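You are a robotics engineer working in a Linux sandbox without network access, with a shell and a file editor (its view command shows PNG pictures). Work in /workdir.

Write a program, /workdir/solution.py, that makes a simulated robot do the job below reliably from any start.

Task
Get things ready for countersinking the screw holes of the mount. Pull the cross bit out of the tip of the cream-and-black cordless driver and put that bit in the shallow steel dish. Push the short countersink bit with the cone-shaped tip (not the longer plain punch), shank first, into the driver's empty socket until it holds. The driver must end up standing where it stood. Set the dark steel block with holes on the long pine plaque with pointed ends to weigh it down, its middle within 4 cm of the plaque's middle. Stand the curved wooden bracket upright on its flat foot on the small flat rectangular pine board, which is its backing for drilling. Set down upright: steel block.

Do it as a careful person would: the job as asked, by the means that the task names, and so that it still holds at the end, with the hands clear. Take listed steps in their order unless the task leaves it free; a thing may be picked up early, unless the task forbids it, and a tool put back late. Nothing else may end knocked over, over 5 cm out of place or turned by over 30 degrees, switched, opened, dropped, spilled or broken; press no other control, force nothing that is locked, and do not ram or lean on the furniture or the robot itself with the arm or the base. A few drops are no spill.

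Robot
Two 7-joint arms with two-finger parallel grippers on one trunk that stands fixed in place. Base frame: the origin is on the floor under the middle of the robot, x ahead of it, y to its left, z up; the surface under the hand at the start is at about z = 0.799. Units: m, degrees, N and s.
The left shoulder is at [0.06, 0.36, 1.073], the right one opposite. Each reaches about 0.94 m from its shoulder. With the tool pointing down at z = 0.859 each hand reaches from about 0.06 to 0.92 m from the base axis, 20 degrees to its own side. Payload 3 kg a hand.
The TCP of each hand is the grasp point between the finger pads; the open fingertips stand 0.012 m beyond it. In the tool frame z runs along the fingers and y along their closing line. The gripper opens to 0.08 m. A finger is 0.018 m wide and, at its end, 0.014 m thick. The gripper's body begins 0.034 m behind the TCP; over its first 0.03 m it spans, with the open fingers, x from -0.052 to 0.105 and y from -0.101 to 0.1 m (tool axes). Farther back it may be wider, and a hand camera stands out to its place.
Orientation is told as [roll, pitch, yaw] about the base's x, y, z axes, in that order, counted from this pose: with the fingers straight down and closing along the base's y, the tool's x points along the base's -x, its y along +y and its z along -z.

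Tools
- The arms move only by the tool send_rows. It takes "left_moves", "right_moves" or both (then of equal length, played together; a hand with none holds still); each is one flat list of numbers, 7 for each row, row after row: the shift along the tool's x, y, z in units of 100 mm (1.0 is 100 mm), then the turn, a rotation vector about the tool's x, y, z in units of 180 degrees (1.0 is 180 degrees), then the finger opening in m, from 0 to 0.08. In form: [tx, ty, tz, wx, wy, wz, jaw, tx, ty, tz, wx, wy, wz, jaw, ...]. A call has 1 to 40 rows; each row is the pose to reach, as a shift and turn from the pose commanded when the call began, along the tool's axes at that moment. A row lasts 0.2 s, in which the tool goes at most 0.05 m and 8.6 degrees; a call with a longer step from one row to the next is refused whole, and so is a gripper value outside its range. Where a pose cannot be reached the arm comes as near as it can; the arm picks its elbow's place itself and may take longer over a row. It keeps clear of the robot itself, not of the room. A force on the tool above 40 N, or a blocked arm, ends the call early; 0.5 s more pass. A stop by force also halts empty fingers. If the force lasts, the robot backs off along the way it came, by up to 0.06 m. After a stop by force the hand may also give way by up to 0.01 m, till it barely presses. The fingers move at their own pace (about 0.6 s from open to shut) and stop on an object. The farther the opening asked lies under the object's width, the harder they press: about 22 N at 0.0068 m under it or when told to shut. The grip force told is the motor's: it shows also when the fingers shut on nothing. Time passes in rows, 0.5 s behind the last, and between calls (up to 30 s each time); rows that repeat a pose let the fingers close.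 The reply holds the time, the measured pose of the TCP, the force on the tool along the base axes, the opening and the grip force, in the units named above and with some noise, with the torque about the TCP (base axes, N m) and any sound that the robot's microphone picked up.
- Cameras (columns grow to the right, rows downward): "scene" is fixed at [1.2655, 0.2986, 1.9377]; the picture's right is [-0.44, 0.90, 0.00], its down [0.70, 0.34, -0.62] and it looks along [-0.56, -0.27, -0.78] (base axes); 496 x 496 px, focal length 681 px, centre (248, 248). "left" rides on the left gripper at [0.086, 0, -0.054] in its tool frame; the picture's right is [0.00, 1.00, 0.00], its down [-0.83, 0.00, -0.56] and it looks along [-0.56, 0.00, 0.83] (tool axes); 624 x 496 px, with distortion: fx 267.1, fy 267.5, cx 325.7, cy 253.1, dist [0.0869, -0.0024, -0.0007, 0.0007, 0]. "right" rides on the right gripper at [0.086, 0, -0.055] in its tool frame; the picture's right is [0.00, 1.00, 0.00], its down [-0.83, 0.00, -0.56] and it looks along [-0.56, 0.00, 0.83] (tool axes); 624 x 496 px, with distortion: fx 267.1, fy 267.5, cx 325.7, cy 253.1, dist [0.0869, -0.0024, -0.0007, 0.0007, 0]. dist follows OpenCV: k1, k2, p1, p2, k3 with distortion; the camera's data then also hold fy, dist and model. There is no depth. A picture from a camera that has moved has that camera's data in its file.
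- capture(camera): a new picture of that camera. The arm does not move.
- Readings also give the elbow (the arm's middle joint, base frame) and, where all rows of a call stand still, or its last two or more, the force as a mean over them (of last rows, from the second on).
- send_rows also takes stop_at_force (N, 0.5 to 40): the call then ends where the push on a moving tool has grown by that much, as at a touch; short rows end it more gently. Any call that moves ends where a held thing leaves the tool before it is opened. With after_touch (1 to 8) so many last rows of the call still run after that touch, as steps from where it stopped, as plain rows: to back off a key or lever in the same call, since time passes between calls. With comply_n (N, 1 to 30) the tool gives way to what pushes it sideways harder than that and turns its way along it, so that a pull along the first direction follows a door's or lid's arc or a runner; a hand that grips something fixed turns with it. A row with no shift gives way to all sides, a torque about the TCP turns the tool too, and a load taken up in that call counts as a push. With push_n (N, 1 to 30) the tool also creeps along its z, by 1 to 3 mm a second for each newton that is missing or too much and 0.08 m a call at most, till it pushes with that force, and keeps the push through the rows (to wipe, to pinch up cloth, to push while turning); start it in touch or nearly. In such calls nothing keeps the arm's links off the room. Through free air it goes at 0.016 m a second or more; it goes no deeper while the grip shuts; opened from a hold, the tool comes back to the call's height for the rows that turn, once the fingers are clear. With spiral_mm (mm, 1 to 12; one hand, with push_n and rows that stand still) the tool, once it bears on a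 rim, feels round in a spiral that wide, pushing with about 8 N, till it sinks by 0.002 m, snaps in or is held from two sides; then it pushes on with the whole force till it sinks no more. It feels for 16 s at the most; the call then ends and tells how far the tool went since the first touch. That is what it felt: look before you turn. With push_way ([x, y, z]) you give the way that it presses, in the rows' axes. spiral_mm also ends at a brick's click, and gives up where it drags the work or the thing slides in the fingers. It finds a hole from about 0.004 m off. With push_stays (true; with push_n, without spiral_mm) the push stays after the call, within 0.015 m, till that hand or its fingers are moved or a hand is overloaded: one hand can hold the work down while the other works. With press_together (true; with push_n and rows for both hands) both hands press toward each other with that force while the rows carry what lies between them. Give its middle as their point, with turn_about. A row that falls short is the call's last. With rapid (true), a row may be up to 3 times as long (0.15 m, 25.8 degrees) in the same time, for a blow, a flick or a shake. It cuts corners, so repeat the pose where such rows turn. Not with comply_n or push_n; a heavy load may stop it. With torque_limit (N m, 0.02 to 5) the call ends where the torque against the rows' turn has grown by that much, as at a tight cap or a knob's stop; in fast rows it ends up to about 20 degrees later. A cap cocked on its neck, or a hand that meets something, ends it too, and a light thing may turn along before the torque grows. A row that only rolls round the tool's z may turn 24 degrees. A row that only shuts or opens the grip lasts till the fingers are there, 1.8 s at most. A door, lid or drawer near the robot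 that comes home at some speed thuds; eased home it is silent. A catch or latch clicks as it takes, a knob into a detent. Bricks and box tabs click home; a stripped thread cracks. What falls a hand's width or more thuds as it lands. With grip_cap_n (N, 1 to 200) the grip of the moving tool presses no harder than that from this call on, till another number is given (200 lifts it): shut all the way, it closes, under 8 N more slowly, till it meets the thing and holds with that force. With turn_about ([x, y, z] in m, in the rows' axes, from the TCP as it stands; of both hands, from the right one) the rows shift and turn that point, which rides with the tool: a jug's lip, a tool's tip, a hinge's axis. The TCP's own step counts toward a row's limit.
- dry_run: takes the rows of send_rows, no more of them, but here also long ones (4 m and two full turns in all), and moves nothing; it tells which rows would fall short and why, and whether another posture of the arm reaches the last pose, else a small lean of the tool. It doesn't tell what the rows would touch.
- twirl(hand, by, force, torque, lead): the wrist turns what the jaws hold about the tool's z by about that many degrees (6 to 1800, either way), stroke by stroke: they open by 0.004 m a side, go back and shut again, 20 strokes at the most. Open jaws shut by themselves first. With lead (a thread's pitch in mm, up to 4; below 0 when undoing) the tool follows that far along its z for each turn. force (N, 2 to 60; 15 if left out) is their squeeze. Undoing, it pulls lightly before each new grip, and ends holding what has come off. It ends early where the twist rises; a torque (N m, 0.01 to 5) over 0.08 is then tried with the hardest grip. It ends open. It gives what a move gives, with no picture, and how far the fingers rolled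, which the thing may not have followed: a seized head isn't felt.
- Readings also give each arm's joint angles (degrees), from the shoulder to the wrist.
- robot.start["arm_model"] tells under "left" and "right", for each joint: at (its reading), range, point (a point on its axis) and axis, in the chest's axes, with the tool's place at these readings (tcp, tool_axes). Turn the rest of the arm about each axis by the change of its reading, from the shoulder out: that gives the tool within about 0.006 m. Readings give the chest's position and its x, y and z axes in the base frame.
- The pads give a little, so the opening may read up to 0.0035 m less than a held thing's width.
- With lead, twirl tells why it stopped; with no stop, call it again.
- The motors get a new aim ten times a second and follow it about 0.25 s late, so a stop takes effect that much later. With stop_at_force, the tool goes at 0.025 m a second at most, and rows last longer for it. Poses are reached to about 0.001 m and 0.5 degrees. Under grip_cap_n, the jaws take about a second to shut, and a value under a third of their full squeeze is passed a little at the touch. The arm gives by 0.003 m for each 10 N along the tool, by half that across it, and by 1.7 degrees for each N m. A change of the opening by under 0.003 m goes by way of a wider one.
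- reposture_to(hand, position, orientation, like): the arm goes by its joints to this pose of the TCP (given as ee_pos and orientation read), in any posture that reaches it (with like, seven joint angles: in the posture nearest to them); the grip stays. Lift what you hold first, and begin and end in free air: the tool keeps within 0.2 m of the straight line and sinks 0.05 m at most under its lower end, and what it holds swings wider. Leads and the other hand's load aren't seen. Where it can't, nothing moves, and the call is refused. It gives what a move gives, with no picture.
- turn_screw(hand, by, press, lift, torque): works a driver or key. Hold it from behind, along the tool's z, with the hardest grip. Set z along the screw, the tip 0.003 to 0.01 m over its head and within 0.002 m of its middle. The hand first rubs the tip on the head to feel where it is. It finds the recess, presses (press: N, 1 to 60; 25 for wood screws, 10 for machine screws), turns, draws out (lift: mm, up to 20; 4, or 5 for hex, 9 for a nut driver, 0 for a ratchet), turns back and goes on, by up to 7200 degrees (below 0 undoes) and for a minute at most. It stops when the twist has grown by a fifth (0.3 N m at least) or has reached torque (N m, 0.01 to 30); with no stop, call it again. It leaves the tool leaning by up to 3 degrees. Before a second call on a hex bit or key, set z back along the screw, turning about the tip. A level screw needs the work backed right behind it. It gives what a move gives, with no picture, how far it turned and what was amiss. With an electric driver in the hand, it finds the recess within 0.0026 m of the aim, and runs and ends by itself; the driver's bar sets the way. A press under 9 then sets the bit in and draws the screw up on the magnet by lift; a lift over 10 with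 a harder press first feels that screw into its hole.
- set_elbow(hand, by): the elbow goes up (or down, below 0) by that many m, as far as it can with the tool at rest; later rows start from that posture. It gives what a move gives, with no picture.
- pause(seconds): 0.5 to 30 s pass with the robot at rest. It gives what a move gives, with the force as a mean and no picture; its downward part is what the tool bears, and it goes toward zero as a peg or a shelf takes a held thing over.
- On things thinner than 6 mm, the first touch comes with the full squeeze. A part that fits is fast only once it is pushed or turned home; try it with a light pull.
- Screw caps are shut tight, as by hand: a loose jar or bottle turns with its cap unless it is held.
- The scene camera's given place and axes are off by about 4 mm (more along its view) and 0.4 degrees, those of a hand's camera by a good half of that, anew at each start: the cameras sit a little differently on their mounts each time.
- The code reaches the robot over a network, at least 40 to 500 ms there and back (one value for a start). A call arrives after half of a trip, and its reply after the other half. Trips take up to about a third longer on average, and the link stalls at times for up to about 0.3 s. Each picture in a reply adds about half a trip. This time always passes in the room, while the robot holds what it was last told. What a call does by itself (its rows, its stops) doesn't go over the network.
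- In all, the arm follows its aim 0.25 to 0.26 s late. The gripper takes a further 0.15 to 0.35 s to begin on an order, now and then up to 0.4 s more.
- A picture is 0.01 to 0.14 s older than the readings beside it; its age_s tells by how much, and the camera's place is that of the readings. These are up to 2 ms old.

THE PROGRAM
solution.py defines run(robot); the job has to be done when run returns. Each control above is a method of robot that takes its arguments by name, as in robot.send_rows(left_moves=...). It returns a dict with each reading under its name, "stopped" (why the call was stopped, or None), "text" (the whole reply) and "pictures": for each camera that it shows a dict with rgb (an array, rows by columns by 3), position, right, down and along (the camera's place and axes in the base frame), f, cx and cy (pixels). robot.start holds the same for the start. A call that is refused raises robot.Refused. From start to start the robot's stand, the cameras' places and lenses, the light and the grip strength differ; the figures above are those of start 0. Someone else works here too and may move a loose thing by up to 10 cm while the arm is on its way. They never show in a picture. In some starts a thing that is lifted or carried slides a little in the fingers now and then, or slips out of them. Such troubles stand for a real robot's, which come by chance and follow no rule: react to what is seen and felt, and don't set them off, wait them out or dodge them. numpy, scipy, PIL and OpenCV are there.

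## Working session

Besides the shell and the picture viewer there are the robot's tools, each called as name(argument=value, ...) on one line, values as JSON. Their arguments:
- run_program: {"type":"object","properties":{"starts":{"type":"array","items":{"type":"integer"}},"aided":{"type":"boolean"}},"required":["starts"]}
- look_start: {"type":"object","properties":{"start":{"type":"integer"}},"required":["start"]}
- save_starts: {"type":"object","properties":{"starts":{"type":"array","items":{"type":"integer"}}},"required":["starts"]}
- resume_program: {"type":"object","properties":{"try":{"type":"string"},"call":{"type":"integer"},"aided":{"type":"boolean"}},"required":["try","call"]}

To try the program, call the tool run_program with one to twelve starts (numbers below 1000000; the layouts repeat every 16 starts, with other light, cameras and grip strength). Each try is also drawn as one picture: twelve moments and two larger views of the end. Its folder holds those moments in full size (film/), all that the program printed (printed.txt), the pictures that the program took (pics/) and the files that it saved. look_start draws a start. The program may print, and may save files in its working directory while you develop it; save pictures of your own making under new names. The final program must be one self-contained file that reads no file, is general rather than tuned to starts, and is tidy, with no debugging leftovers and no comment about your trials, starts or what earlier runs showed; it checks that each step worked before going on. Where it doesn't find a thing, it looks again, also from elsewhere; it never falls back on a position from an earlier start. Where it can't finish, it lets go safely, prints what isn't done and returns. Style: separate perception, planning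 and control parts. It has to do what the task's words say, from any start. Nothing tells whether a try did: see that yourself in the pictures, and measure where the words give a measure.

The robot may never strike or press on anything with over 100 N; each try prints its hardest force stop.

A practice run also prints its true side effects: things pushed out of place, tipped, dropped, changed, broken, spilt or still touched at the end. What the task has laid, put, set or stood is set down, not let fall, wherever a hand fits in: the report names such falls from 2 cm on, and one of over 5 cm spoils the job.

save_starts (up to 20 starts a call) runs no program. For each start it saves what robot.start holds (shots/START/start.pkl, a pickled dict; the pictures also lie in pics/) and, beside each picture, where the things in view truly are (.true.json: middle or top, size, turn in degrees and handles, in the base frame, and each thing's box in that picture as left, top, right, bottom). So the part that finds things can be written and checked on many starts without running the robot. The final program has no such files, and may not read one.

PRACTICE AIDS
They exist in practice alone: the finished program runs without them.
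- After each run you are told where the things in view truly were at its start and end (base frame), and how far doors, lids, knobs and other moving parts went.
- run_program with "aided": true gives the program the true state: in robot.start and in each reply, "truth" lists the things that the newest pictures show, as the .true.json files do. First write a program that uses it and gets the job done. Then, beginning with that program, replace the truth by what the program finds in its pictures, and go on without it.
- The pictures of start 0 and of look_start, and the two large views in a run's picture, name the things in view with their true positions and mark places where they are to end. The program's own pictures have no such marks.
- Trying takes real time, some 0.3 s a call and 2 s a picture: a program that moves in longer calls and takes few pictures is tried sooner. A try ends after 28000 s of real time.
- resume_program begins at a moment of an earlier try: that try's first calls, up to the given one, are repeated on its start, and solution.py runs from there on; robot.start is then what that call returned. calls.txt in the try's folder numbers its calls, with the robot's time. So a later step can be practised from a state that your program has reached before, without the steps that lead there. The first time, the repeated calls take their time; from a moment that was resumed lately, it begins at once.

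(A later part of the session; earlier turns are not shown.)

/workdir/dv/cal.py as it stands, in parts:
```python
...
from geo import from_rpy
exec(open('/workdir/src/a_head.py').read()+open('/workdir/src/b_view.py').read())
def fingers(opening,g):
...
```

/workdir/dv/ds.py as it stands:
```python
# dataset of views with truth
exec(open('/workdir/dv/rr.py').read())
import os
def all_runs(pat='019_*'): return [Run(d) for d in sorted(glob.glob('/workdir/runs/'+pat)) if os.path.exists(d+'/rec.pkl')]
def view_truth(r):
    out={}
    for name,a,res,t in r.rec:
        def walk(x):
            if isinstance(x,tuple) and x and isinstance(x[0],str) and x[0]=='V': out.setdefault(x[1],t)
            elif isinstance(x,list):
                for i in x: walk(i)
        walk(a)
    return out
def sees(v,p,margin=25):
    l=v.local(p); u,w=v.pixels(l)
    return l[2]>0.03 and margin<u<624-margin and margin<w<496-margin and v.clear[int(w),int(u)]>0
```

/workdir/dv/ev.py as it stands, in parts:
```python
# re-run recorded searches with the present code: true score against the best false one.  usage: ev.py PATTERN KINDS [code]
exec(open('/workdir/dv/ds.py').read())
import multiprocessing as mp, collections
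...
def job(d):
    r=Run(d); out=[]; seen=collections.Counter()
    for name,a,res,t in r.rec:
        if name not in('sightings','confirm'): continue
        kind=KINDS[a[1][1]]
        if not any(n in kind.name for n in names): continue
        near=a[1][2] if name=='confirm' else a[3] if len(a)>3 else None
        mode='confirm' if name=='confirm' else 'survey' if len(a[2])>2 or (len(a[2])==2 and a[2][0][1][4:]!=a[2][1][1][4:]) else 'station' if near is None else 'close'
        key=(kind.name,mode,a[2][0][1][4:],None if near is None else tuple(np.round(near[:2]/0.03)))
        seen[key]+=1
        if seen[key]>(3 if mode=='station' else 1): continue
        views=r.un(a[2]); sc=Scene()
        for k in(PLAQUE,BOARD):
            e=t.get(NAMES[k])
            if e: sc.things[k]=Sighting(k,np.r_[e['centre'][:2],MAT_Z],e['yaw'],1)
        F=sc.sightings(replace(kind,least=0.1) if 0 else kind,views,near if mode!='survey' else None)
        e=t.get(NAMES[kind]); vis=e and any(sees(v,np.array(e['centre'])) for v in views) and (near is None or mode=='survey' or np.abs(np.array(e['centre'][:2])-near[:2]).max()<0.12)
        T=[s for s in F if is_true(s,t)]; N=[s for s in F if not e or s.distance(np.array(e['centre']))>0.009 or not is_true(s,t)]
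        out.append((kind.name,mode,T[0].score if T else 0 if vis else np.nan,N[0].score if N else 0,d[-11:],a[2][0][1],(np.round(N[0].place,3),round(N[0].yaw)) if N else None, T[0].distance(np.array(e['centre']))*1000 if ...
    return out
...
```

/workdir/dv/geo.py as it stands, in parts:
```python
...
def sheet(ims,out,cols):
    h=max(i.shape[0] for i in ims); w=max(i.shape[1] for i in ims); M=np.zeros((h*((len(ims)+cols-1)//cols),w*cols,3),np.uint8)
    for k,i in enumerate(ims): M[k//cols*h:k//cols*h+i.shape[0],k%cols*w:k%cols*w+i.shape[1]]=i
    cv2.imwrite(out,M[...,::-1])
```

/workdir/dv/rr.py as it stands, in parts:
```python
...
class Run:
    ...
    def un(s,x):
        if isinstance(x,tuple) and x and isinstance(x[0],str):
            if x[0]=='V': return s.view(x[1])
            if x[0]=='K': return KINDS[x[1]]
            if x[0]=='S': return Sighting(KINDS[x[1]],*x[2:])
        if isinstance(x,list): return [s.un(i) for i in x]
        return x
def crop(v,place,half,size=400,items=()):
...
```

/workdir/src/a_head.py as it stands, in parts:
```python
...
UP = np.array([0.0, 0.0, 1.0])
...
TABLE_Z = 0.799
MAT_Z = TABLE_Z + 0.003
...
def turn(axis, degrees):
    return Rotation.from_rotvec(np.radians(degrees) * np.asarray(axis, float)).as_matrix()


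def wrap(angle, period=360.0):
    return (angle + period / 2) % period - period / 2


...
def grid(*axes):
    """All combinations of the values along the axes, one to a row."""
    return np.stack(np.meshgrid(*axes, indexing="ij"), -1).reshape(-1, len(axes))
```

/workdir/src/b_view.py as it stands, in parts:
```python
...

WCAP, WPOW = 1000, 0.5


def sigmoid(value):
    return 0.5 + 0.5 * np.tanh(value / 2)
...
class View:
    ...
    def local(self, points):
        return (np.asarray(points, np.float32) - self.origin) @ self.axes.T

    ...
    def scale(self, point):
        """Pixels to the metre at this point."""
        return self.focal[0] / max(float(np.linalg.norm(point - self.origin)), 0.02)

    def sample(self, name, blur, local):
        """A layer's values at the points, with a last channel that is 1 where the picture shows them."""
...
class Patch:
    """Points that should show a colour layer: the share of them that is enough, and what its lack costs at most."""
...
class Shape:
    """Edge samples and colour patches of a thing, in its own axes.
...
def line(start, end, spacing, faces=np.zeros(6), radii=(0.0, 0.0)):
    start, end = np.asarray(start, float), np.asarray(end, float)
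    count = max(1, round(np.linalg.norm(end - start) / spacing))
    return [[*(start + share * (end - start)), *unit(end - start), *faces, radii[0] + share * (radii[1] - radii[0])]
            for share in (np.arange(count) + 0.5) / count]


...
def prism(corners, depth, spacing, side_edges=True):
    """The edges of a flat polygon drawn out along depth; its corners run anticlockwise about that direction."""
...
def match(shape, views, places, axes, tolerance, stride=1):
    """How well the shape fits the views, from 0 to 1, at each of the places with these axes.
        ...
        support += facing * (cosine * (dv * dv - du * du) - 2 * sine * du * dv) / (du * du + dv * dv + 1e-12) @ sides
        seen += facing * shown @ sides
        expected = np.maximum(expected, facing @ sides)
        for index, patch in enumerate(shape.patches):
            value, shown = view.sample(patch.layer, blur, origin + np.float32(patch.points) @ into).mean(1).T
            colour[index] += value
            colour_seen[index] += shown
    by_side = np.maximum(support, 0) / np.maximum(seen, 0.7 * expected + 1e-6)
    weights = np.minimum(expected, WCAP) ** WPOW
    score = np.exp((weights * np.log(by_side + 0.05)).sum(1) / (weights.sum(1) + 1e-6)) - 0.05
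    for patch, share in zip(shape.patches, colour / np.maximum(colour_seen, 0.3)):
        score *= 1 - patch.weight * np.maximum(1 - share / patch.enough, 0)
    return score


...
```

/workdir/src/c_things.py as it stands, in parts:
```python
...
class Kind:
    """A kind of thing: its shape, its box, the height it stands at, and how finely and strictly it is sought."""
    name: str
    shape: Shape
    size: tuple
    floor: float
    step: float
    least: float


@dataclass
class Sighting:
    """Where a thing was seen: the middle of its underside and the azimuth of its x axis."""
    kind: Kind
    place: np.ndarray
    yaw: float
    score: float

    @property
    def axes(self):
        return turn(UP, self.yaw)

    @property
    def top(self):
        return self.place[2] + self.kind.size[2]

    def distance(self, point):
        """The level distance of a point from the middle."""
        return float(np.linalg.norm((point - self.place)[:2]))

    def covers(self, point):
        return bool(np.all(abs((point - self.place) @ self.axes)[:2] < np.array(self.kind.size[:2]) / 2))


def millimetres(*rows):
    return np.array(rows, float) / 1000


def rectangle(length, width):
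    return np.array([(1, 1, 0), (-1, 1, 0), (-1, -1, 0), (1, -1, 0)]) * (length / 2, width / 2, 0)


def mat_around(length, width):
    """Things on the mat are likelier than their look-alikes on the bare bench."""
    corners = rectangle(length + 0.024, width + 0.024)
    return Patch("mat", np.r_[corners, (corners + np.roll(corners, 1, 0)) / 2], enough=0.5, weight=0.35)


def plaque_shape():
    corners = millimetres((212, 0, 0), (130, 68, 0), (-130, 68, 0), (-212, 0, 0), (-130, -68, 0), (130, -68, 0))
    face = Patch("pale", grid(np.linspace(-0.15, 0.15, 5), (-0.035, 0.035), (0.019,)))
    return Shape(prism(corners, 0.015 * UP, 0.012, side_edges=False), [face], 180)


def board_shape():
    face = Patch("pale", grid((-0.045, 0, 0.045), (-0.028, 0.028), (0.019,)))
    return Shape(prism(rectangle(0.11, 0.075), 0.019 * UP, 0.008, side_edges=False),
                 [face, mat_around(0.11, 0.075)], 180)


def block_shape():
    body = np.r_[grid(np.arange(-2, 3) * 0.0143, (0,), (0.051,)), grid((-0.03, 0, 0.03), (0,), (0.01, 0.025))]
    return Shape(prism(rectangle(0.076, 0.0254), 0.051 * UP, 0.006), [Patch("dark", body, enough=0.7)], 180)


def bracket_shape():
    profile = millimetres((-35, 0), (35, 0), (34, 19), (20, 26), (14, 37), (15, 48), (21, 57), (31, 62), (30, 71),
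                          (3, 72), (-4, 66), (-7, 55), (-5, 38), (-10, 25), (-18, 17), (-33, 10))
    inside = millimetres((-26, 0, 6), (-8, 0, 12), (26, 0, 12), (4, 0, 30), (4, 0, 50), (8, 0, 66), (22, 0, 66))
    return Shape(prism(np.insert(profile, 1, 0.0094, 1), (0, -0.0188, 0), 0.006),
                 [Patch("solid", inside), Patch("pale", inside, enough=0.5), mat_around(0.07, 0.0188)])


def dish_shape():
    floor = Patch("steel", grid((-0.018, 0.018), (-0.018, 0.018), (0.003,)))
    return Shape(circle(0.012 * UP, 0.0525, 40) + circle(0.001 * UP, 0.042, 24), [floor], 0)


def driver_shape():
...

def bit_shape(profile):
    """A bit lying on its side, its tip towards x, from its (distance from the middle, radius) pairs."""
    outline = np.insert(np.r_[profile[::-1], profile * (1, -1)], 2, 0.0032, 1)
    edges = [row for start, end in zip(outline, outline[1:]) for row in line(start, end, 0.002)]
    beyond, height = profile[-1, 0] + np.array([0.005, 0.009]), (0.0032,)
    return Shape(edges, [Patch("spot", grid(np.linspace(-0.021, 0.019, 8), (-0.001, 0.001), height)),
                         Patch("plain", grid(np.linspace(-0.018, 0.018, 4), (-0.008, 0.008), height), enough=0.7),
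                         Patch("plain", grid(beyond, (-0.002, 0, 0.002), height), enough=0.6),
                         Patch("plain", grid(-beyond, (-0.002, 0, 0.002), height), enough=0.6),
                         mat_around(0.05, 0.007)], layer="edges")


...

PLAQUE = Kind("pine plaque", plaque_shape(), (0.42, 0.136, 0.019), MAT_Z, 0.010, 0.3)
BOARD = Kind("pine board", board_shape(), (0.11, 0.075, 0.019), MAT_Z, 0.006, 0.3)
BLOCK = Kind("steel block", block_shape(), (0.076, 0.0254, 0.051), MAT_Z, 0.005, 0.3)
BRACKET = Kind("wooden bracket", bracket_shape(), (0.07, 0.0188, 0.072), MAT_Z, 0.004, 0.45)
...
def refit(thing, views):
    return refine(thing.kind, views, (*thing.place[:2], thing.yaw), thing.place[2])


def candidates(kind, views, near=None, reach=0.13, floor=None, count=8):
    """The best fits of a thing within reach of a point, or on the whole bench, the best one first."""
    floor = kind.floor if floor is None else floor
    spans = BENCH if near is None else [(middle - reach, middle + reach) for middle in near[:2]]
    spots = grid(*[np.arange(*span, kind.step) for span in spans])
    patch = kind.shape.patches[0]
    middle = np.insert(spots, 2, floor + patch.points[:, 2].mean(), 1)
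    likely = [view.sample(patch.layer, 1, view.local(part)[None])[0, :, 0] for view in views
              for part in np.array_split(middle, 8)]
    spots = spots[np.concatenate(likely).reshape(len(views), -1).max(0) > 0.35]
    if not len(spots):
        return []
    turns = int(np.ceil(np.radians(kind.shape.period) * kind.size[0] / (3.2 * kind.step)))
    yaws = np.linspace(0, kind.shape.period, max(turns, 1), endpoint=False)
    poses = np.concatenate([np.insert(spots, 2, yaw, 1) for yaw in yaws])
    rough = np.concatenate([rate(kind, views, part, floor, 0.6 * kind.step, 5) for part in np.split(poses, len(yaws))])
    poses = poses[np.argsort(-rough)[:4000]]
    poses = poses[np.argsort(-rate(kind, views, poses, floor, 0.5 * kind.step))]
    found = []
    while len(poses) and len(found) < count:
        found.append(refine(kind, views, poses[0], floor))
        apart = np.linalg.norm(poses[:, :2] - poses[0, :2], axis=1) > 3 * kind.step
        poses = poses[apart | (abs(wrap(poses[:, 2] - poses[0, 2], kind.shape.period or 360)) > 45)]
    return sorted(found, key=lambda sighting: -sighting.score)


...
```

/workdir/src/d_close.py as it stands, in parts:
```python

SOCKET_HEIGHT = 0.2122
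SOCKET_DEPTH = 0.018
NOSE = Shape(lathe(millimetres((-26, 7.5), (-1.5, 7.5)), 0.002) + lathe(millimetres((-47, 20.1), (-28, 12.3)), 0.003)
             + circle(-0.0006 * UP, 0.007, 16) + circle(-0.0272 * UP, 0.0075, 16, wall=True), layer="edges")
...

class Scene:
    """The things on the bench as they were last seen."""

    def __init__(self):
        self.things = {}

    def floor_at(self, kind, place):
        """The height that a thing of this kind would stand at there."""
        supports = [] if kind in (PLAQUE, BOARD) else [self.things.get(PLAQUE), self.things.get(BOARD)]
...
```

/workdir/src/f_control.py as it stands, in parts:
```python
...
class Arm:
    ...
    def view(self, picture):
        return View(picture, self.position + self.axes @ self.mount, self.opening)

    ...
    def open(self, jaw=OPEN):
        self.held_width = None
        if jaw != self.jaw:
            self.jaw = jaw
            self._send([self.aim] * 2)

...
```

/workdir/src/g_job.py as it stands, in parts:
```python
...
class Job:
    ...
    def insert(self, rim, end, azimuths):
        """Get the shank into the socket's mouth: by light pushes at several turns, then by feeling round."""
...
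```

```bash
cd /workdir && python3 - <<'E'
p='/workdir/src/c_things.py'; s=open(p).read()
s=s.replace('''    """A kind of thing: its shape, its box, the height it stands at, and how finely and strictly it is sought."""
    name: str
    shape: Shape
    size: tuple
    floor: float
    step: float
    least: float
''','''    """A kind of thing: its shape, its box, the height it stands at, and how finely and strictly it is sought.

    A thing that others can stand on has an outline; one with look-alikes has marks that show from close by.
    """
    name: str
    shape: Shape
    size: tuple
    floor: float
    step: float
    least: float
    outline: np.ndarray = None
    marks: tuple = ()
''')
s=s.replace('''    def covers(self, point):
        return bool(np.all(abs((point - self.place) @ self.axes)[:2] < np.array(self.kind.size[:2]) / 2))
''','''    def covers(self, point):
        x, y, _ = (point - self.place) @ self.axes
        return cv2.pointPolygonTest(np.float32(self.kind.outline[:, :2]), (x, y), False) > 0
''')
s=s.replace('''def plaque_shape():
    corners = millimetres((212, 0, 0), (130, 68, 0), (-130, 68, 0), (-212, 0, 0), (-130, -68, 0), (130, -68, 0))
    face = Patch("pale", grid(np.linspace(-0.15, 0.15, 5), (-0.035, 0.035), (0.019,)))
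    return Shape(prism(corners, 0.015 * UP, 0.012, side_edges=False), [face], 180)
''','''PLAQUE_OUTLINE = millimetres((212, 0, 0), (130, 68, 0), (-130, 68, 0), (-212, 0, 0), (-130, -68, 0), (130, -68, 0))
BOARD_OUTLINE = rectangle(0.11, 0.075)


def plaque_shape():
    face = Patch("pale", grid(np.linspace(-0.15, 0.15, 5), (-0.035, 0.035), (0.019,)))
    return Shape(prism(PLAQUE_OUTLINE, 0.015 * UP, 0.012, side_edges=False), [face], 180)
''')
s=s.replace('''    return Shape(prism(rectangle(0.11, 0.075), 0.019 * UP, 0.008, side_edges=False),
                 [face, mat_around(0.11, 0.075)], 180)''','''    return Shape(prism(BOARD_OUTLINE, 0.019 * UP, 0.008, side_edges=False), [face, mat_around(0.11, 0.075)], 180)''')
s=s.replace("MAT_Z, 0.010, 0.3)","MAT_Z, 0.010, 0.45, PLAQUE_OUTLINE)").replace("MAT_Z, 0.006, 0.3)","MAT_Z, 0.006, 0.45, BOARD_OUTLINE)")
open(p,'w').write(s)
E
for c in "WPOW=0.5" "WCAP=3;WPOW=1"; do echo $c; python3 dv/ev.py '019_*' bracket,block "$c"; done
```

```text
WPOW=0.5
steel block    close   n=10 true [0.68 0.7  0.72 0.73] ('/019_start7', '177_left') false [0.23 0.28] ('019_start12', '501_left', (array([0.593, 0.279, 0.802]), 125)) err 1.8
steel block    confirm n= 5 true [0.54 0.63 0.65 0.71] ('/019_start1', '226_left') false [0.23 0.26] ('/019_start1', '226_left', (array([0.61 , 0.256, 0.802]), 125)) err 1.4
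steel block    survey  n= 6 true [0.63 0.64 0.65 0.67] ('/019_start4', '000_left') false [0.27 0.32] ('/019_start3', '000_left', (array([ 0.821, -0.385,  0.802]), 95)) err 2.4
wooden bracket close   n=12 true [0.47 0.5  0.6  0.74] ('/019_start7', '262_left') false [0.   0.37] ('/019_start7', '232_left', (array([0.689, 0.269, 0.802]), -169)) err 1.7
wooden bracket confirm n= 6 true [0.77 0.78 0.8  0.81] ('/019_start7', '240_left') false [0.5  0.51] ('019_start12', '564_left', (array([0.683, 0.268, 0.802]), -166)) err 1.6
wooden bracket survey  n= 6 true [0.53 0.55 0.59 0.62] ('/019_start7', '000_left') false [0.38 0.55] ('/019_start3', '000_left', (array([ 0.379, -0.182,  0.802]), -90)) err 2.6
WCAP=3;WPOW=1
steel block    close   n=10 true [0.67 0.69 0.71 0.74] ('/019_start7', '177_left') false [0.   0.27] ('/019_start4', '212_left', (array([0.452, 0.184, 0.802]), 92)) err 1.8
steel block    confirm n= 5 true [0.54 0.61 0.63 0.69] ('/019_start1', '226_left') false [0. 0.] ('/019_start1', '226_left', None) err 1.4
steel block    survey  n= 6 true [0.62 0.63 0.64 0.66] ('/019_start3', '000_left') false [0.29 0.35] ('019_start12', '000_left', (array([ 0.677, -0.448,  0.802]), 88)) err 2.4
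wooden bracket close   n=12 true [0.47 0.51 0.65 0.81] ('/019_start7', '262_left') false [0.   0.38] ('/019_start2', '186_left', (array([0.529, 0.211, 0.821]), -53)) err 1.6
wooden bracket confirm n= 6 true [0.82 0.83 0.84 0.85] ('/019_start7', '240_left') false [0.47 0.47] ('/019_start1', '282_left', (array([0.682, 0.268, 0.802]), -167)) err 1.5
wooden bracket survey  n= 6 true [0.53 0.55 0.59 0.65] ('/019_start7', '000_left') false [0.17 0.37] ('/019_start3', '000_left', (array([0.741, 0.218, 0.802]), -167)) err 2.5
```

```bash
cd /workdir && cat > /tmp/a.py <<'E'
exec(open('/workdir/dv/ds.py').read())
ims=[]
r=Run('019_start7')
for name,a,res,t in r.rec:
    if name=='sightings' and a[1][1]=='wooden bracket' and a[2][0][1] in('262_left','232_left'):
        s=r.un(res)[0]; print(s.place,s.yaw,s.score)
        for v in r.un(a[2]):
            sh=BRACKET.shape; A=s.axes
            print(v.num,float(match(replace(sh,patches=[]),[v],s.place[None],A,0.0002)[0]),[(p.layer,round(float(v.sample(p.layer,1,v.local(s.place+p.points@A.T)[None])[0,:,0].mean()),2)) for p in sh.patches])
            ims.append(crop(v,s.place+0.036*UP,0.07,400,[(sh,s.place,A,(255,0,0))]))
r=Run('019_start3'); P=np.array([0.379,-0.182,0.802])
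for n in ('000_left','000_right','004_left','009_right'):
    v=r.view(n); ims.append(crop(v,P+0.036*UP,0.07,400,[(BRACKET.shape,P,turn(UP,-90),(255,0,0))]))
sheet(ims,'/workdir/view/a.png',4)
E
python3 /tmp/a.py
```

```text
[0.6823 0.2673 0.802 ] 10.694969853664873 0.694517125467948
232_left 0.6584090465815016 [('solid', 1.0), ('pale', 0.99), ('mat', 0.71)]
235_left 0.7411596496051279 [('solid', 1.0), ('pale', 1.0), ('mat', 0.66)]
[0.3999 0.1993 0.821 ] 90.8800812126766 0.46928397929763216
262_left 0.33237891063982383 [('solid', 1.0), ('pale', 0.98), ('mat', 0.0)]
265_left 0.5666485873769368 [('solid', 0.99), ('pale', 0.88), ('mat', 0.0)]
```

View /workdir/view/a.png

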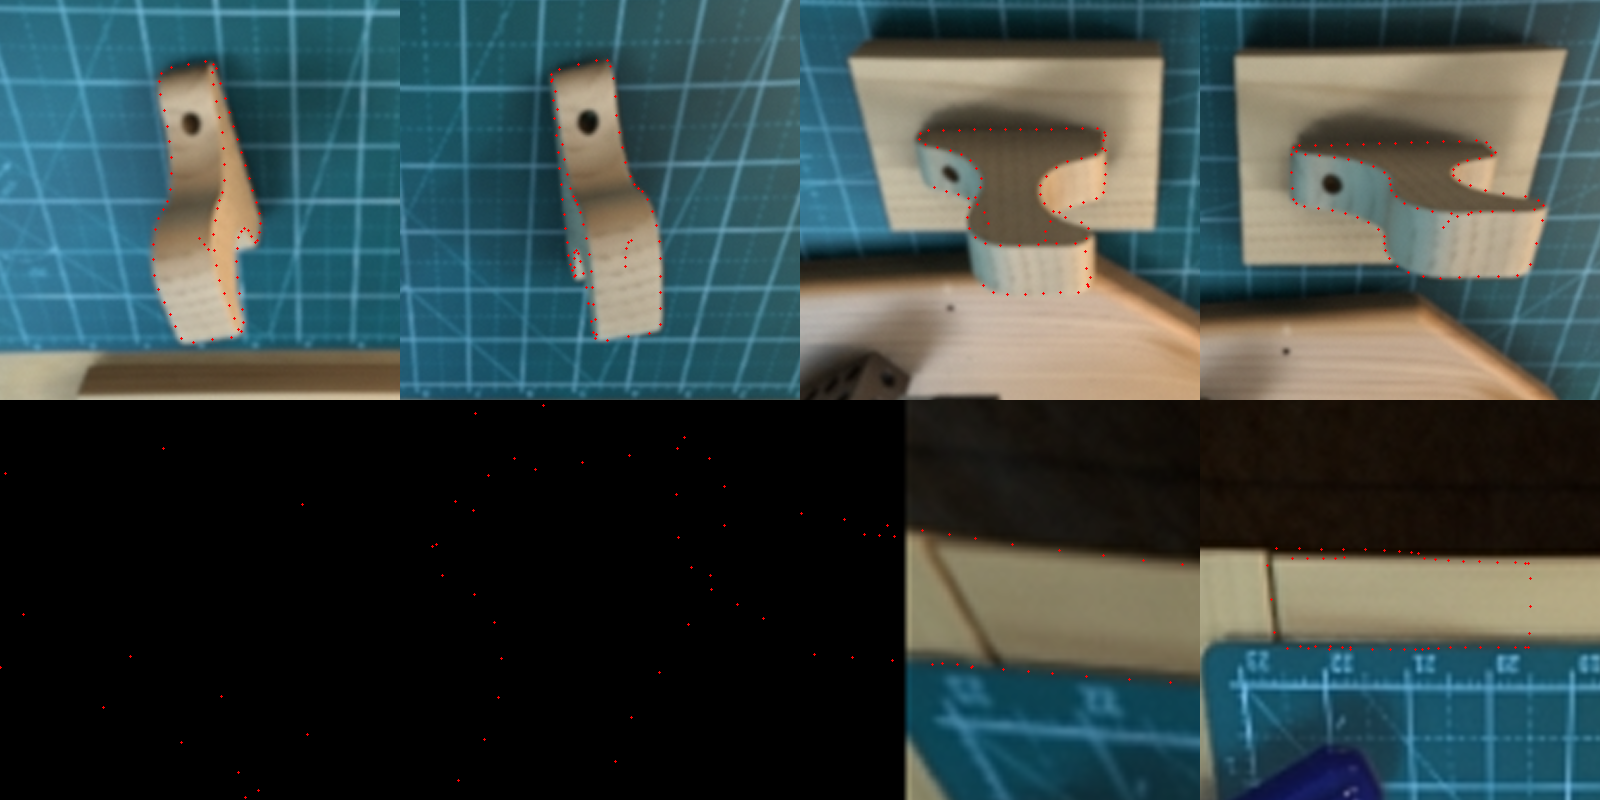

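```bash
cd /workdir && python3 - <<'E'
p='/workdir/src/b_view.py'; s=open(p).read()
s=s.replace("    weights = np.minimum(expected, WCAP) ** WPOW\n","    weights = np.minimum(expected, 3)\n").replace("WCAP, WPOW = 1000, 0.5\n\n\n","")
open(p,'w').write(s)

p='/workdir/src/c_things.py'; s=open(p).read()
s=s.replace('''    """Where a thing was seen: the middle of its underside and the azimuth of its x axis."""
    kind: Kind
    place: np.ndarray
    yaw: float
    score: float
''','''    """Where a thing was seen: the middle of its underside and the azimuth of its x axis.

    It is sure if the thing was recognised there from close by, or put there.
    """
    kind: Kind
    place: np.ndarray
    yaw: float
    score: float = 0.0
    sure: bool = False
''')
a=s.index('def bit_shape'); b=s.index('BENCH = ')
s=s[:a]+'''def bit_edges(profile):
    """The outline of a bit lying on its side, its tip towards x, from its (distance from the middle, radius) pairs."""
    outline = np.insert(np.r_[profile[::-1], profile * (1, -1)], 2, 0.0032, 1)
    return [row for start, end in zip(outline, outline[1:]) for row in line(start, end, 0.002)]


def bit_shape(profile):
    beyond, height = profile[-1, 0] + np.array([0.005, 0.009]), (0.0032,)
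    patches = [Patch("spot", grid(np.linspace(-0.021, 0.019, 8), (-0.001, 0.001), height)),
               Patch("plain", grid(np.linspace(-0.018, 0.018, 4), (-0.008, 0.008), height), enough=0.7),
               Patch("plain", grid(beyond, (-0.002, 0, 0.002), height), enough=0.6),
               Patch("plain", grid(-beyond, (-0.002, 0, 0.002), height), enough=0.6), mat_around(0.05, 0.007)]
    return Shape(bit_edges(profile), patches, layer="edges")


def bit_on_steel_shape(profile):
    beside = Patch("steel", grid((-0.012, 0, 0.012), (-0.007, 0.007), (0,)), enough=0.4)
    return Shape(bit_edges(profile), [beside], layer="edges")


ALONG_BIT = np.arange(-26, 26.1, 0.5)


def stretch(values, start, end):
    """The mean of values taken along a bit, between two distances in mm from its middle."""
    return values[(ALONG_BIT >= start) & (ALONG_BIT <= end)].mean()


def grooves(colours):
    """Along a bit the colour changes at its groove and at its shoulder; along a plain punch it does not."""
    change = np.linalg.norm(np.roll(colours, -2, 0) - np.roll(colours, 2, 0), axis=-1)
    return (min(stretch(change, -17.5, -10), stretch(change, 3, 6.5)) - stretch(change, -8, 1)) / 0.05


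def yellow_head(colours):
    """The countersink's head is yellower than its shank."""
    return (stretch(colours[..., 2], -22, 2) - stretch(colours[..., 2], 14, 20)) / 0.08


SHANK_PROFILE = millimetres((-24, 3.5), (-16, 3.5), (-13.5, 2.5), (-11, 3.5), (4, 3.5))
COUNTERSINK_PROFILE = np.r_[SHANK_PROFILE, millimetres((6, 2.4), (12, 2.4), (13.5, 3.4), (19.5, 3.4), (24.6, 0.3))]
CROSS_PROFILE = np.r_[SHANK_PROFILE, millimetres((6, 3), (21, 2.8), (26, 0.8))]
BIT_SIZE = (0.05, 0.007, 0.007)

PLAQUE = Kind("pine plaque", plaque_shape(), (0.42, 0.136, 0.019), MAT_Z, 0.010, 0.5, PLAQUE_OUTLINE)
BOARD = Kind("pine board", board_shape(), (0.11, 0.075, 0.019), MAT_Z, 0.006, 0.45, BOARD_OUTLINE)
BLOCK = Kind("steel block", block_shape(), (0.076, 0.0254, 0.051), MAT_Z, 0.005, 0.42)
BRACKET = Kind("wooden bracket", bracket_shape(), (0.07, 0.0188, 0.072), MAT_Z, 0.004, 0.45)
DISH = Kind("steel dish", dish_shape(), (0.104, 0.104, 0.016), TABLE_Z, 0.005, 0.4)
DRIVER = Kind("cordless driver", driver_shape(), (0.045, 0.045, 0.245), MAT_Z, 0.004, 0.45)
COUNTERSINK = Kind("countersink bit", bit_shape(COUNTERSINK_PROFILE), BIT_SIZE, MAT_Z, 0.003, 0.33,
                   marks=(grooves, yellow_head))
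CROSS_BIT = Kind("cross bit", bit_shape(CROSS_PROFILE), BIT_SIZE, MAT_Z, 0.003, 0.33, marks=(grooves,))
BIT_IN_DISH = Kind("bit in the dish", bit_on_steel_shape(CROSS_PROFILE), BIT_SIZE, TABLE_Z + 0.0015, 0.003, 0.3)
'''+s[b:]
s=s.replace('''def candidates(''','''def vetted(thing, views):
    """The sighting with its score lowered for each of the kind's marks that the views do not show."""
    points = thing.place + grid(ALONG_BIT / 1000, np.arange(-2, 3) / 1000, (0.0045,)) @ thing.axes.T
    strips = [view.sample("colour", 0.5, view.local(points).reshape(len(ALONG_BIT), -1, 3)) for view in views]
    strips = [strip[..., :3] for strip in strips if strip[..., 3].min() > 0.9]
    shares = [np.mean([mark(strip) for strip in strips] or [0]) for mark in thing.kind.marks]
    return replace(thing, score=thing.score * np.prod(np.clip(shares, 0.3, 1)))


def candidates(''')
open(p,'w').write(s)

p='/workdir/src/d_close.py'; s=open(p).read()
a=s.index('class Scene:')
s=s[:a]+'''def bit_in_dish(views, dish):
    """The bit that lies in the dish, or None."""
    found = [bit for bit in candidates(BIT_IN_DISH, views, dish.place, 0.036) if dish.distance(bit.place) < 0.036]
    return found[0] if found and found[0].score > BIT_IN_DISH.least else None


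class Scene:
    """The things on the bench as they were last seen."""

    def __init__(self):
        self.things = {}

    def floor_at(self, kind, place):
        """The height that a thing of this kind would stand at there."""
        supports = [] if kind in (PLAQUE, BOARD) else [self.things.get(PLAQUE), self.things.get(BOARD)]
        return max([kind.floor] + [support.top for support in supports if support and support.covers(place)])

    def sightings(self, kind, views, near=None, reach=0.13):
        """Whatever looks like the thing, on the bench or on one of the boards, the likeliest first."""
        found = candidates(kind, views, near, reach)
        if near is not None and kind not in (PLAQUE, BOARD, DISH, DRIVER):
            found += candidates(kind, views, near, reach, kind.floor + BOARD.size[2], 4)
        found = [sighting for sighting in found if sighting.score > FAINT * kind.least
                 and abs(sighting.place[2] - self.floor_at(kind, sighting.place)) < 0.005]
        return sorted(found, key=lambda sighting: -sighting.score)

    def update(self, kind, views):
        """Take in views from afar: what is known of a thing stays unless they show it better elsewhere."""
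        known = self.things.get(kind)
        found = self.sightings(kind, views, known.place if known else None)
        if found and not (known and found[0].score < refit(known, views).score + 0.1):
            self.things[kind] = found[0]

    def recognise(self, kind, views, near, reach=0.13):
        """Note and return the thing if close views show it beyond doubt, or faintly where it surely was."""
        found = [vetted(sighting, views) for sighting in self.sightings(kind, views, near, reach)]
        best, known = max(found, key=lambda sighting: sighting.score, default=None), self.things.get(kind)
        if best is None:
            return None
        expected = known and known.sure and known.distance(best.place) < 0.012
        if best.score < kind.least * (FAINT if expected else 1):
            return None
        self.things[kind] = replace(best, sure=True)
        return self.things[kind]
'''
s=s.replace("SOCKET_HEIGHT = 0.2122\nSOCKET_DEPTH = 0.018\n","FAINT = 0.6\nSOCKET_HEIGHT = 0.2122\n")
open(p,'w').write(s)
E
cat > /tmp/b.py <<'E'
exec(open('/workdir/dv/ds.py').read())
import multiprocessing as mp, collections
cv2.setNumThreads(1)
def label(s,t):
    def d(n): return s.distance(np.array(t[n]['centre'])) if n in t and t[n].get('tilt',0)>60 and t[n]['centre'][2]<0.83 else 9
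    if d('countersink bit')<0.005 and s.place[2]<0.81: return 'cs' if abs(wrap(s.yaw-106))<25 else 'csflip'
    if d('cross bit')<0.005 and s.place[2]<0.81: return 'cross'
    if d('countersink bit')<0.02 or d('cross bit')<0.02: return 'nearbit'
    if d('centre punch')<0.04: return 'punch'
    return 'other'
def job(d):
    r=Run(d); out=[]; seen=collections.Counter()
    for name,a,res,t in r.rec:
        if name=='sightings' and a[1][1] in('countersink bit','cross bit','steel dish') and len(a)>3 and a[3] is not None: vs,near=a[2],a[3]
        elif name=='confirm' and a[1][1] in('countersink bit','cross bit'): vs,near=a[2],a[1][2]
        else: continue
        key=(tuple(np.round(near[:2]/0.03)),name,a[1][1]); seen[key]+=1
        if seen[key]>(5 if a[1][1]=='steel dish' else 2): continue
        views=r.un(vs)
        if a[1][1]=='steel dish':
            if len(views)>2 or len(views)==2 and views[0].num[4:]!=views[1].num[4:]: continue
            dish=r.un(res)[0]; f=[b for b in candidates(BIT_IN_DISH,views,dish.place,0.036) if dish.distance(b.place)<0.036]
            full=dish.distance(np.array(t['cross bit']['centre']))<0.04 and t['cross bit']['centre'][2]<0.81
            out.append(('dish full' if full else 'dish empty',f[0].score if f else 0,0,d[-8:],vs[0][1])); continue
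        for s in candidates(COUNTERSINK,views,near,0.1,count=8):
            if s.score>0.2: out.append((label(s,t),vetted(s,views).score,s.score,d[-8:],vs[0][1]))
    return out
with mp.Pool(2) as p: R=sum(p.map(job,[r.d for r in all_runs(sys.argv[1])]),[])
G=collections.defaultdict(list)
for x in R: G[x[0]].append(x)
for k,g in sorted(G.items()):
    g.sort(key=lambda x:x[1]); print(k,len(g),np.round(np.percentile([x[1] for x in g],[0,10,50,90,100]),2),'raw',np.round(np.percentile([x[2] for x in g],[0,50,100]),2),g[0][3:],g[-1][3:])
E
cp /tmp/b.py dv/evbits.py; time python3 dv/evbits.py '019_*'
```

```text
cross 6 [0.02 0.05 0.12 0.17 0.18] raw [0.2  0.27 0.29] ('9_start2', '076_right') ('_start12', '076_right')
cs 9 [0.05 0.05 0.31 0.43 0.46] raw [0.27 0.41 0.57] ('9_start1', '107_left') ('_start12', '229_left')
csflip 12 [0.02 0.02 0.04 0.05 0.05] raw [0.23 0.44 0.54] ('_start12', '221_left') ('9_start1', '107_left')
dish empty 12 [0. 0. 0. 0. 0.] raw [0. 0. 0.] ('9_start1', '014_right') ('9_start7', '060_right')
dish full 10 [0.51 0.57 0.6  0.61 0.62] raw [0. 0. 0.] ('9_start1', '069_right') ('9_start3', '069_right')
nearbit 46 [0.02 0.02 0.03 0.05 0.06] raw [0.21 0.33 0.49] ('_start12', '172_right') ('9_start1', '107_left')
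other 32 [0.02 0.02 0.07 0.1  0.22] raw [0.2  0.24 0.38] ('9_start3', '156_right') ('9_start4', '087_right')
punch 20 [0.02 0.03 0.05 0.11 0.27] raw [0.21 0.31 0.58] ('_start12', '146_right') ('_start12', '094_right')
real	0m12.334s
user	0m20.246s
sys	0m2.848s
```

```bash
cd /workdir && cat > /tmp/a.py <<'E'
exec(open('/workdir/dv/ds.py').read())
exec(sys.argv[1] if len(sys.argv)>1 else '')
for r in all_runs():
    for name,a,res,t in r.rec:
        if name not in('sightings','confirm') or a[1][1]!='countersink bit': continue
        p=np.array(t['countersink bit']['centre']); views=r.un(a[2])
        if p[2]>0.81 or not all(sees(v,p) for v in views): continue
        F=candidates(COUNTERSINK,views,p,0.02,count=8); o=[]
        for s in F:
            if s.distance(p)<0.005 and abs(wrap(s.yaw-106))<25:
                pts=s.place+grid(ALONG_BIT/1000,np.arange(-2,3)/1000,(0.0045,))@s.axes.T
                st=[v.sample('colour',0.5,v.local(pts).reshape(len(ALONG_BIT),-1,3))[...,:3] for v in views]
                o.append(f"raw {s.score:.2f} vet {vetted(s,views).score:.2f} dx {((s.place-p)@s.axes)[0]*1000:.1f} g {np.round([grooves(x) for x in st],1)} h {np.round([yellow_head(x) for x in st],1)} edge {float(match(replace(COUNTERSINK.shape,patches=[]),views,s.place[None],s.axes,0.0002)[0]):.2f}")
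        print(r.d[-8:],views[0].num,len(views),round(views[0].scale(p)/1000,1),' | '.join(o[:1]))
E
python3 /tmp/a.py
```

```text
9_start1 095_left 1 0.6 raw 0.63 vet 0.17 dx -1.7 g [0.1] h [0.9] edge 0.63
9_start1 099_left 2 1.4 raw 0.39 vet 0.15 dx -1.9 g [ 1.3 -0.5] h [1.2 2.6] edge 0.39
9_start1 107_left 1 1.9 raw 0.50 vet 0.05 dx -2.0 g [1.4] h [1.5] edge 0.50
_start12 191_left 1 0.6 raw 0.67 vet 0.20 dx -3.4 g [-0.] h [1.1] edge 0.67
_start12 195_left 2 1.4 raw 0.42 vet 0.28 dx -2.6 g [ 1.4 -0.1] h [1.1 2.5] edge 0.42
_start12 221_left 2 1.4 raw 0.41 vet 0.28 dx -2.7 g [ 1.5 -0.1] h [1.1 2.4] edge 0.41
_start12 229_left 1 1.9 raw 0.47 vet 0.44 dx -2.4 g [0.9] h [1.6] edge 0.47
_start12 282_left 2 1.4 raw 0.49 vet 0.49 dx -1.0 g [2.1 1.6] h [0.9 2.7] edge 0.49
_start12 290_left 1 1.9 raw 0.40 vet 0.39 dx -3.9 g [1.] h [1.4] edge 0.40
_start12 343_left 2 1.4 raw 0.39 vet 0.39 dx -0.1 g [1.6 2.3] h [1.1 2.5] edge 0.39
_start12 369_left 2 1.3 raw 0.40 vet 0.12 dx -3.1 g [ 1.5 -0.9] h [0.9 2.2] edge 0.40
_start12 377_left 1 1.9 raw 0.49 vet 0.49 dx -2.9 g [1.2] h [1.4] edge 0.49
_start12 433_left 2 1.3 raw 0.51 vet 0.51 dx -2.7 g [1.7 0.6] h [1.2 2. ] edge 0.51
_start12 441_left 1 2.0 raw 0.58 vet 0.46 dx -4.0 g [1.] h [0.8] edge 0.58
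9_start2 095_left 1 0.6 raw 0.64 vet 0.21 dx -2.5 g [0.5] h [0.6] edge 0.64
9_start2 099_left 2 1.4 raw 0.41 vet 0.23 dx -2.1 g [1.  0.2] h [1.3 2.8] edge 0.41
```

```bash
cd /workdir && python3 - <<'E'
p='/workdir/src/c_things.py'; s=open(p).read()
a=s.index('def vetted'); b=s.index('def candidates(')
s=s[:a]+'''def vetted(thing, views):
    """The sighting with its score lowered for each of the kind's marks that the views do not show."""
    if not thing.kind.marks:
        return thing
    scores = []
    for view in views:
        fit = refit(thing, [view])
        points = fit.place + grid(ALONG_BIT / 1000, np.arange(-2, 3) / 1000, (0.0045,)) @ fit.axes.T
        strip = view.sample("colour", 0.5, view.local(points).reshape(len(ALONG_BIT), -1, 3))
        if strip[..., 3].min() > 0.9:
            shares = [max(mark(np.roll(strip[..., :3], slack, 0)) for slack in SL) for mark in thing.kind.marks]
            scores.append(fit.score * np.prod(np.clip(shares, 0.3, 1)))
    return replace(thing, score=float(np.mean(scores or [0])))


SL = (-3, 0, 3)


'''+s[b:]
open(p,'w').write(s)
p='/workdir/dv/evbits.py'; s=open(p).read()
s=s.replace("cv2.setNumThreads(1)\n","cv2.setNumThreads(1)\nexec(sys.argv[2] if len(sys.argv)>2 else '')\n")
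s=s.replace('''        for s in candidates(COUNTERSINK,views,near,0.1,count=8):
            if s.score>0.2: out.append((label(s,t),vetted(s,views).score,s.score,d[-8:],vs[0][1]))''','''        best={}
        for s in candidates(COUNTERSINK,views,near,0.1,count=8):
            if s.score>0.2:
                x=(label(s,t),vetted(s,views).score,s.score,d[-8:],vs[0][1])
                if x[0] not in best or x[1]>best[x[0]][1]: best[x[0]]=x
        out+=best.values()''').replace("else 2)","else 6)")
open(p,'w').write(s)
E
for c in "SL=(0,)" "SL=(-3,0,3)" ; do python3 dv/evbits.py '019_*' "$c" | grep -v dish; echo; done
```

```text
cross 5 [0.13 0.15 0.2  0.22 0.23] raw [0.26 0.28 0.29] ('_start12', '172_right') ('9_start2', '076_right')
cs 13 [0.   0.06 0.49 0.61 0.66] raw [0.27 0.41 0.57] ('9_start1', '107_left') ('_start12', '433_left')
csflip 13 [0.04 0.04 0.04 0.05 0.06] raw [0.43 0.45 0.56] ('_start12', '441_left') ('9_start1', '099_left')
nearbit 22 [0.02 0.02 0.05 0.29 0.33] raw [0.21 0.36 0.52] ('_start12', '076_right') ('9_start2', '099_left')
other 15 [0.02 0.02 0.08 0.17 0.19] raw [0.2  0.24 0.34] ('_start12', '282_left') ('9_start7', '087_right')
punch 3 [0.08 0.09 0.13 0.14 0.14] raw [0.24 0.39 0.47] ('_start12', '138_right') ('_start12', '146_right')

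cross 5 [0.13 0.16 0.21 0.23 0.24] raw [0.26 0.28 0.29] ('_start12', '172_right') ('9_start2', '076_right')
cs 13 [0.   0.07 0.49 0.64 0.66] raw [0.27 0.41 0.57] ('9_start1', '107_left') ('_start12', '433_left')
csflip 13 [0.04 0.04 0.04 0.05 0.06] raw [0.43 0.45 0.56] ('_start12', '441_left') ('9_start1', '099_left')
nearbit 22 [0.02 0.03 0.06 0.33 0.34] raw [0.21 0.29 0.52] ('_start12', '076_right') ('9_start1', '099_left')
other 15 [0.02 0.02 0.08 0.24 0.25] raw [0.2  0.24 0.34] ('_start12', '282_left') ('_start12', '102_right')
punch 3 [0.08 0.09 0.14 0.23 0.25] raw [0.24 0.39 0.47] ('_start12', '138_right') ('_start12', '094_right')
```

```bash
cd /workdir && python3 - <<'E'
p='/workdir/src/c_things.py'; s=open(p).read()
a=s.index('def vetted'); b=s.index('def candidates(')
s=s[:a]+'''def vetted(thing, views):
    """The sighting, fitted view by view, with its score lowered for each of the kind's marks that does not show."""
    if not thing.kind.marks:
        return thing
    fits = []
    for view in views:
        fit = refit(thing, [view])
        points = fit.place + grid(ALONG_BIT / 1000, np.arange(-2, 3) / 1000, (0.0045,)) @ fit.axes.T
        strip = view.sample("colour", 0.5, view.local(points).reshape(len(ALONG_BIT), -1, 3))
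        if strip[..., 3].min() > 0.9:
            fit.score *= np.prod(np.clip([mark(strip[..., :3]) for mark in thing.kind.marks], 0.3, 1))
            fits.append(fit)
    return best_of(fits) or replace(thing, score=0.0)


'''+s[b:]
s=s.replace('''def millimetres(''','''def best_of(sightings):
    return max(sightings, key=lambda sighting: sighting.score, default=None)


def millimetres(''')
open(p,'w').write(s)
p='/workdir/src/d_close.py'; s=open(p).read()
s=s.replace('''        found = [vetted(sighting, views) for sighting in self.sightings(kind, views, near, reach)]
        best, known = max(found, key=lambda sighting: sighting.score, default=None), self.things.get(kind)
        if best is None:
            return None
''','''        best = best_of([vetted(sighting, views) for sighting in self.sightings(kind, views, near, reach)])
        if best is None:
            return None
        known = self.things.get(kind)
''')
open(p,'w').write(s)
p='/workdir/dv/evbits.py'; s=open(p).read()
s=s.replace("x=(label(s,t),vetted(s,views).score,s.score,d[-8:],vs[0][1])","w=vetted(s,views); x=(label(w,t),w.score,s.score,d[-8:],vs[0][1])")
s+="print([(round(x[1],2),)+x[3:] for x in G['cs'][:5]])\n"
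open(p,'w').write(s)
E
python3 dv/evbits.py '019_*' | grep -v dish
```

```text
cross 6 [0.1  0.12 0.3  0.34 0.34] raw [0.26 0.28 0.29] ('9_start1', '076_right') ('9_start2', '076_right')
cs 13 [0.   0.08 0.55 0.67 0.71] raw [0.27 0.41 0.57] ('9_start1', '107_left') ('_start12', '433_left')
csflip 13 [0.04 0.04 0.05 0.05 0.08] raw [0.43 0.45 0.56] ('_start12', '441_left') ('9_start1', '099_left')
nearbit 21 [0.03 0.03 0.05 0.06 0.09] raw [0.21 0.37 0.52] ('_start12', '076_right') ('_start12', '343_left')
other 15 [0.02 0.02 0.08 0.2  0.24] raw [0.2  0.24 0.34] ('_start12', '282_left') ('_start12', '102_right')
punch 4 [0.03 0.04 0.1  0.14 0.14] raw [0.24 0.32 0.47] ('_start12', '172_right') ('_start12', '146_right')
[(0.0, '9_start1', '107_left'), (0.0, '_start12', '441_left'), (np.float32(0.4), '_start12', '290_left'), (np.float32(0.46), '_start12', '229_left'), (np.float32(0.49), '_start12', '377_left')]
```

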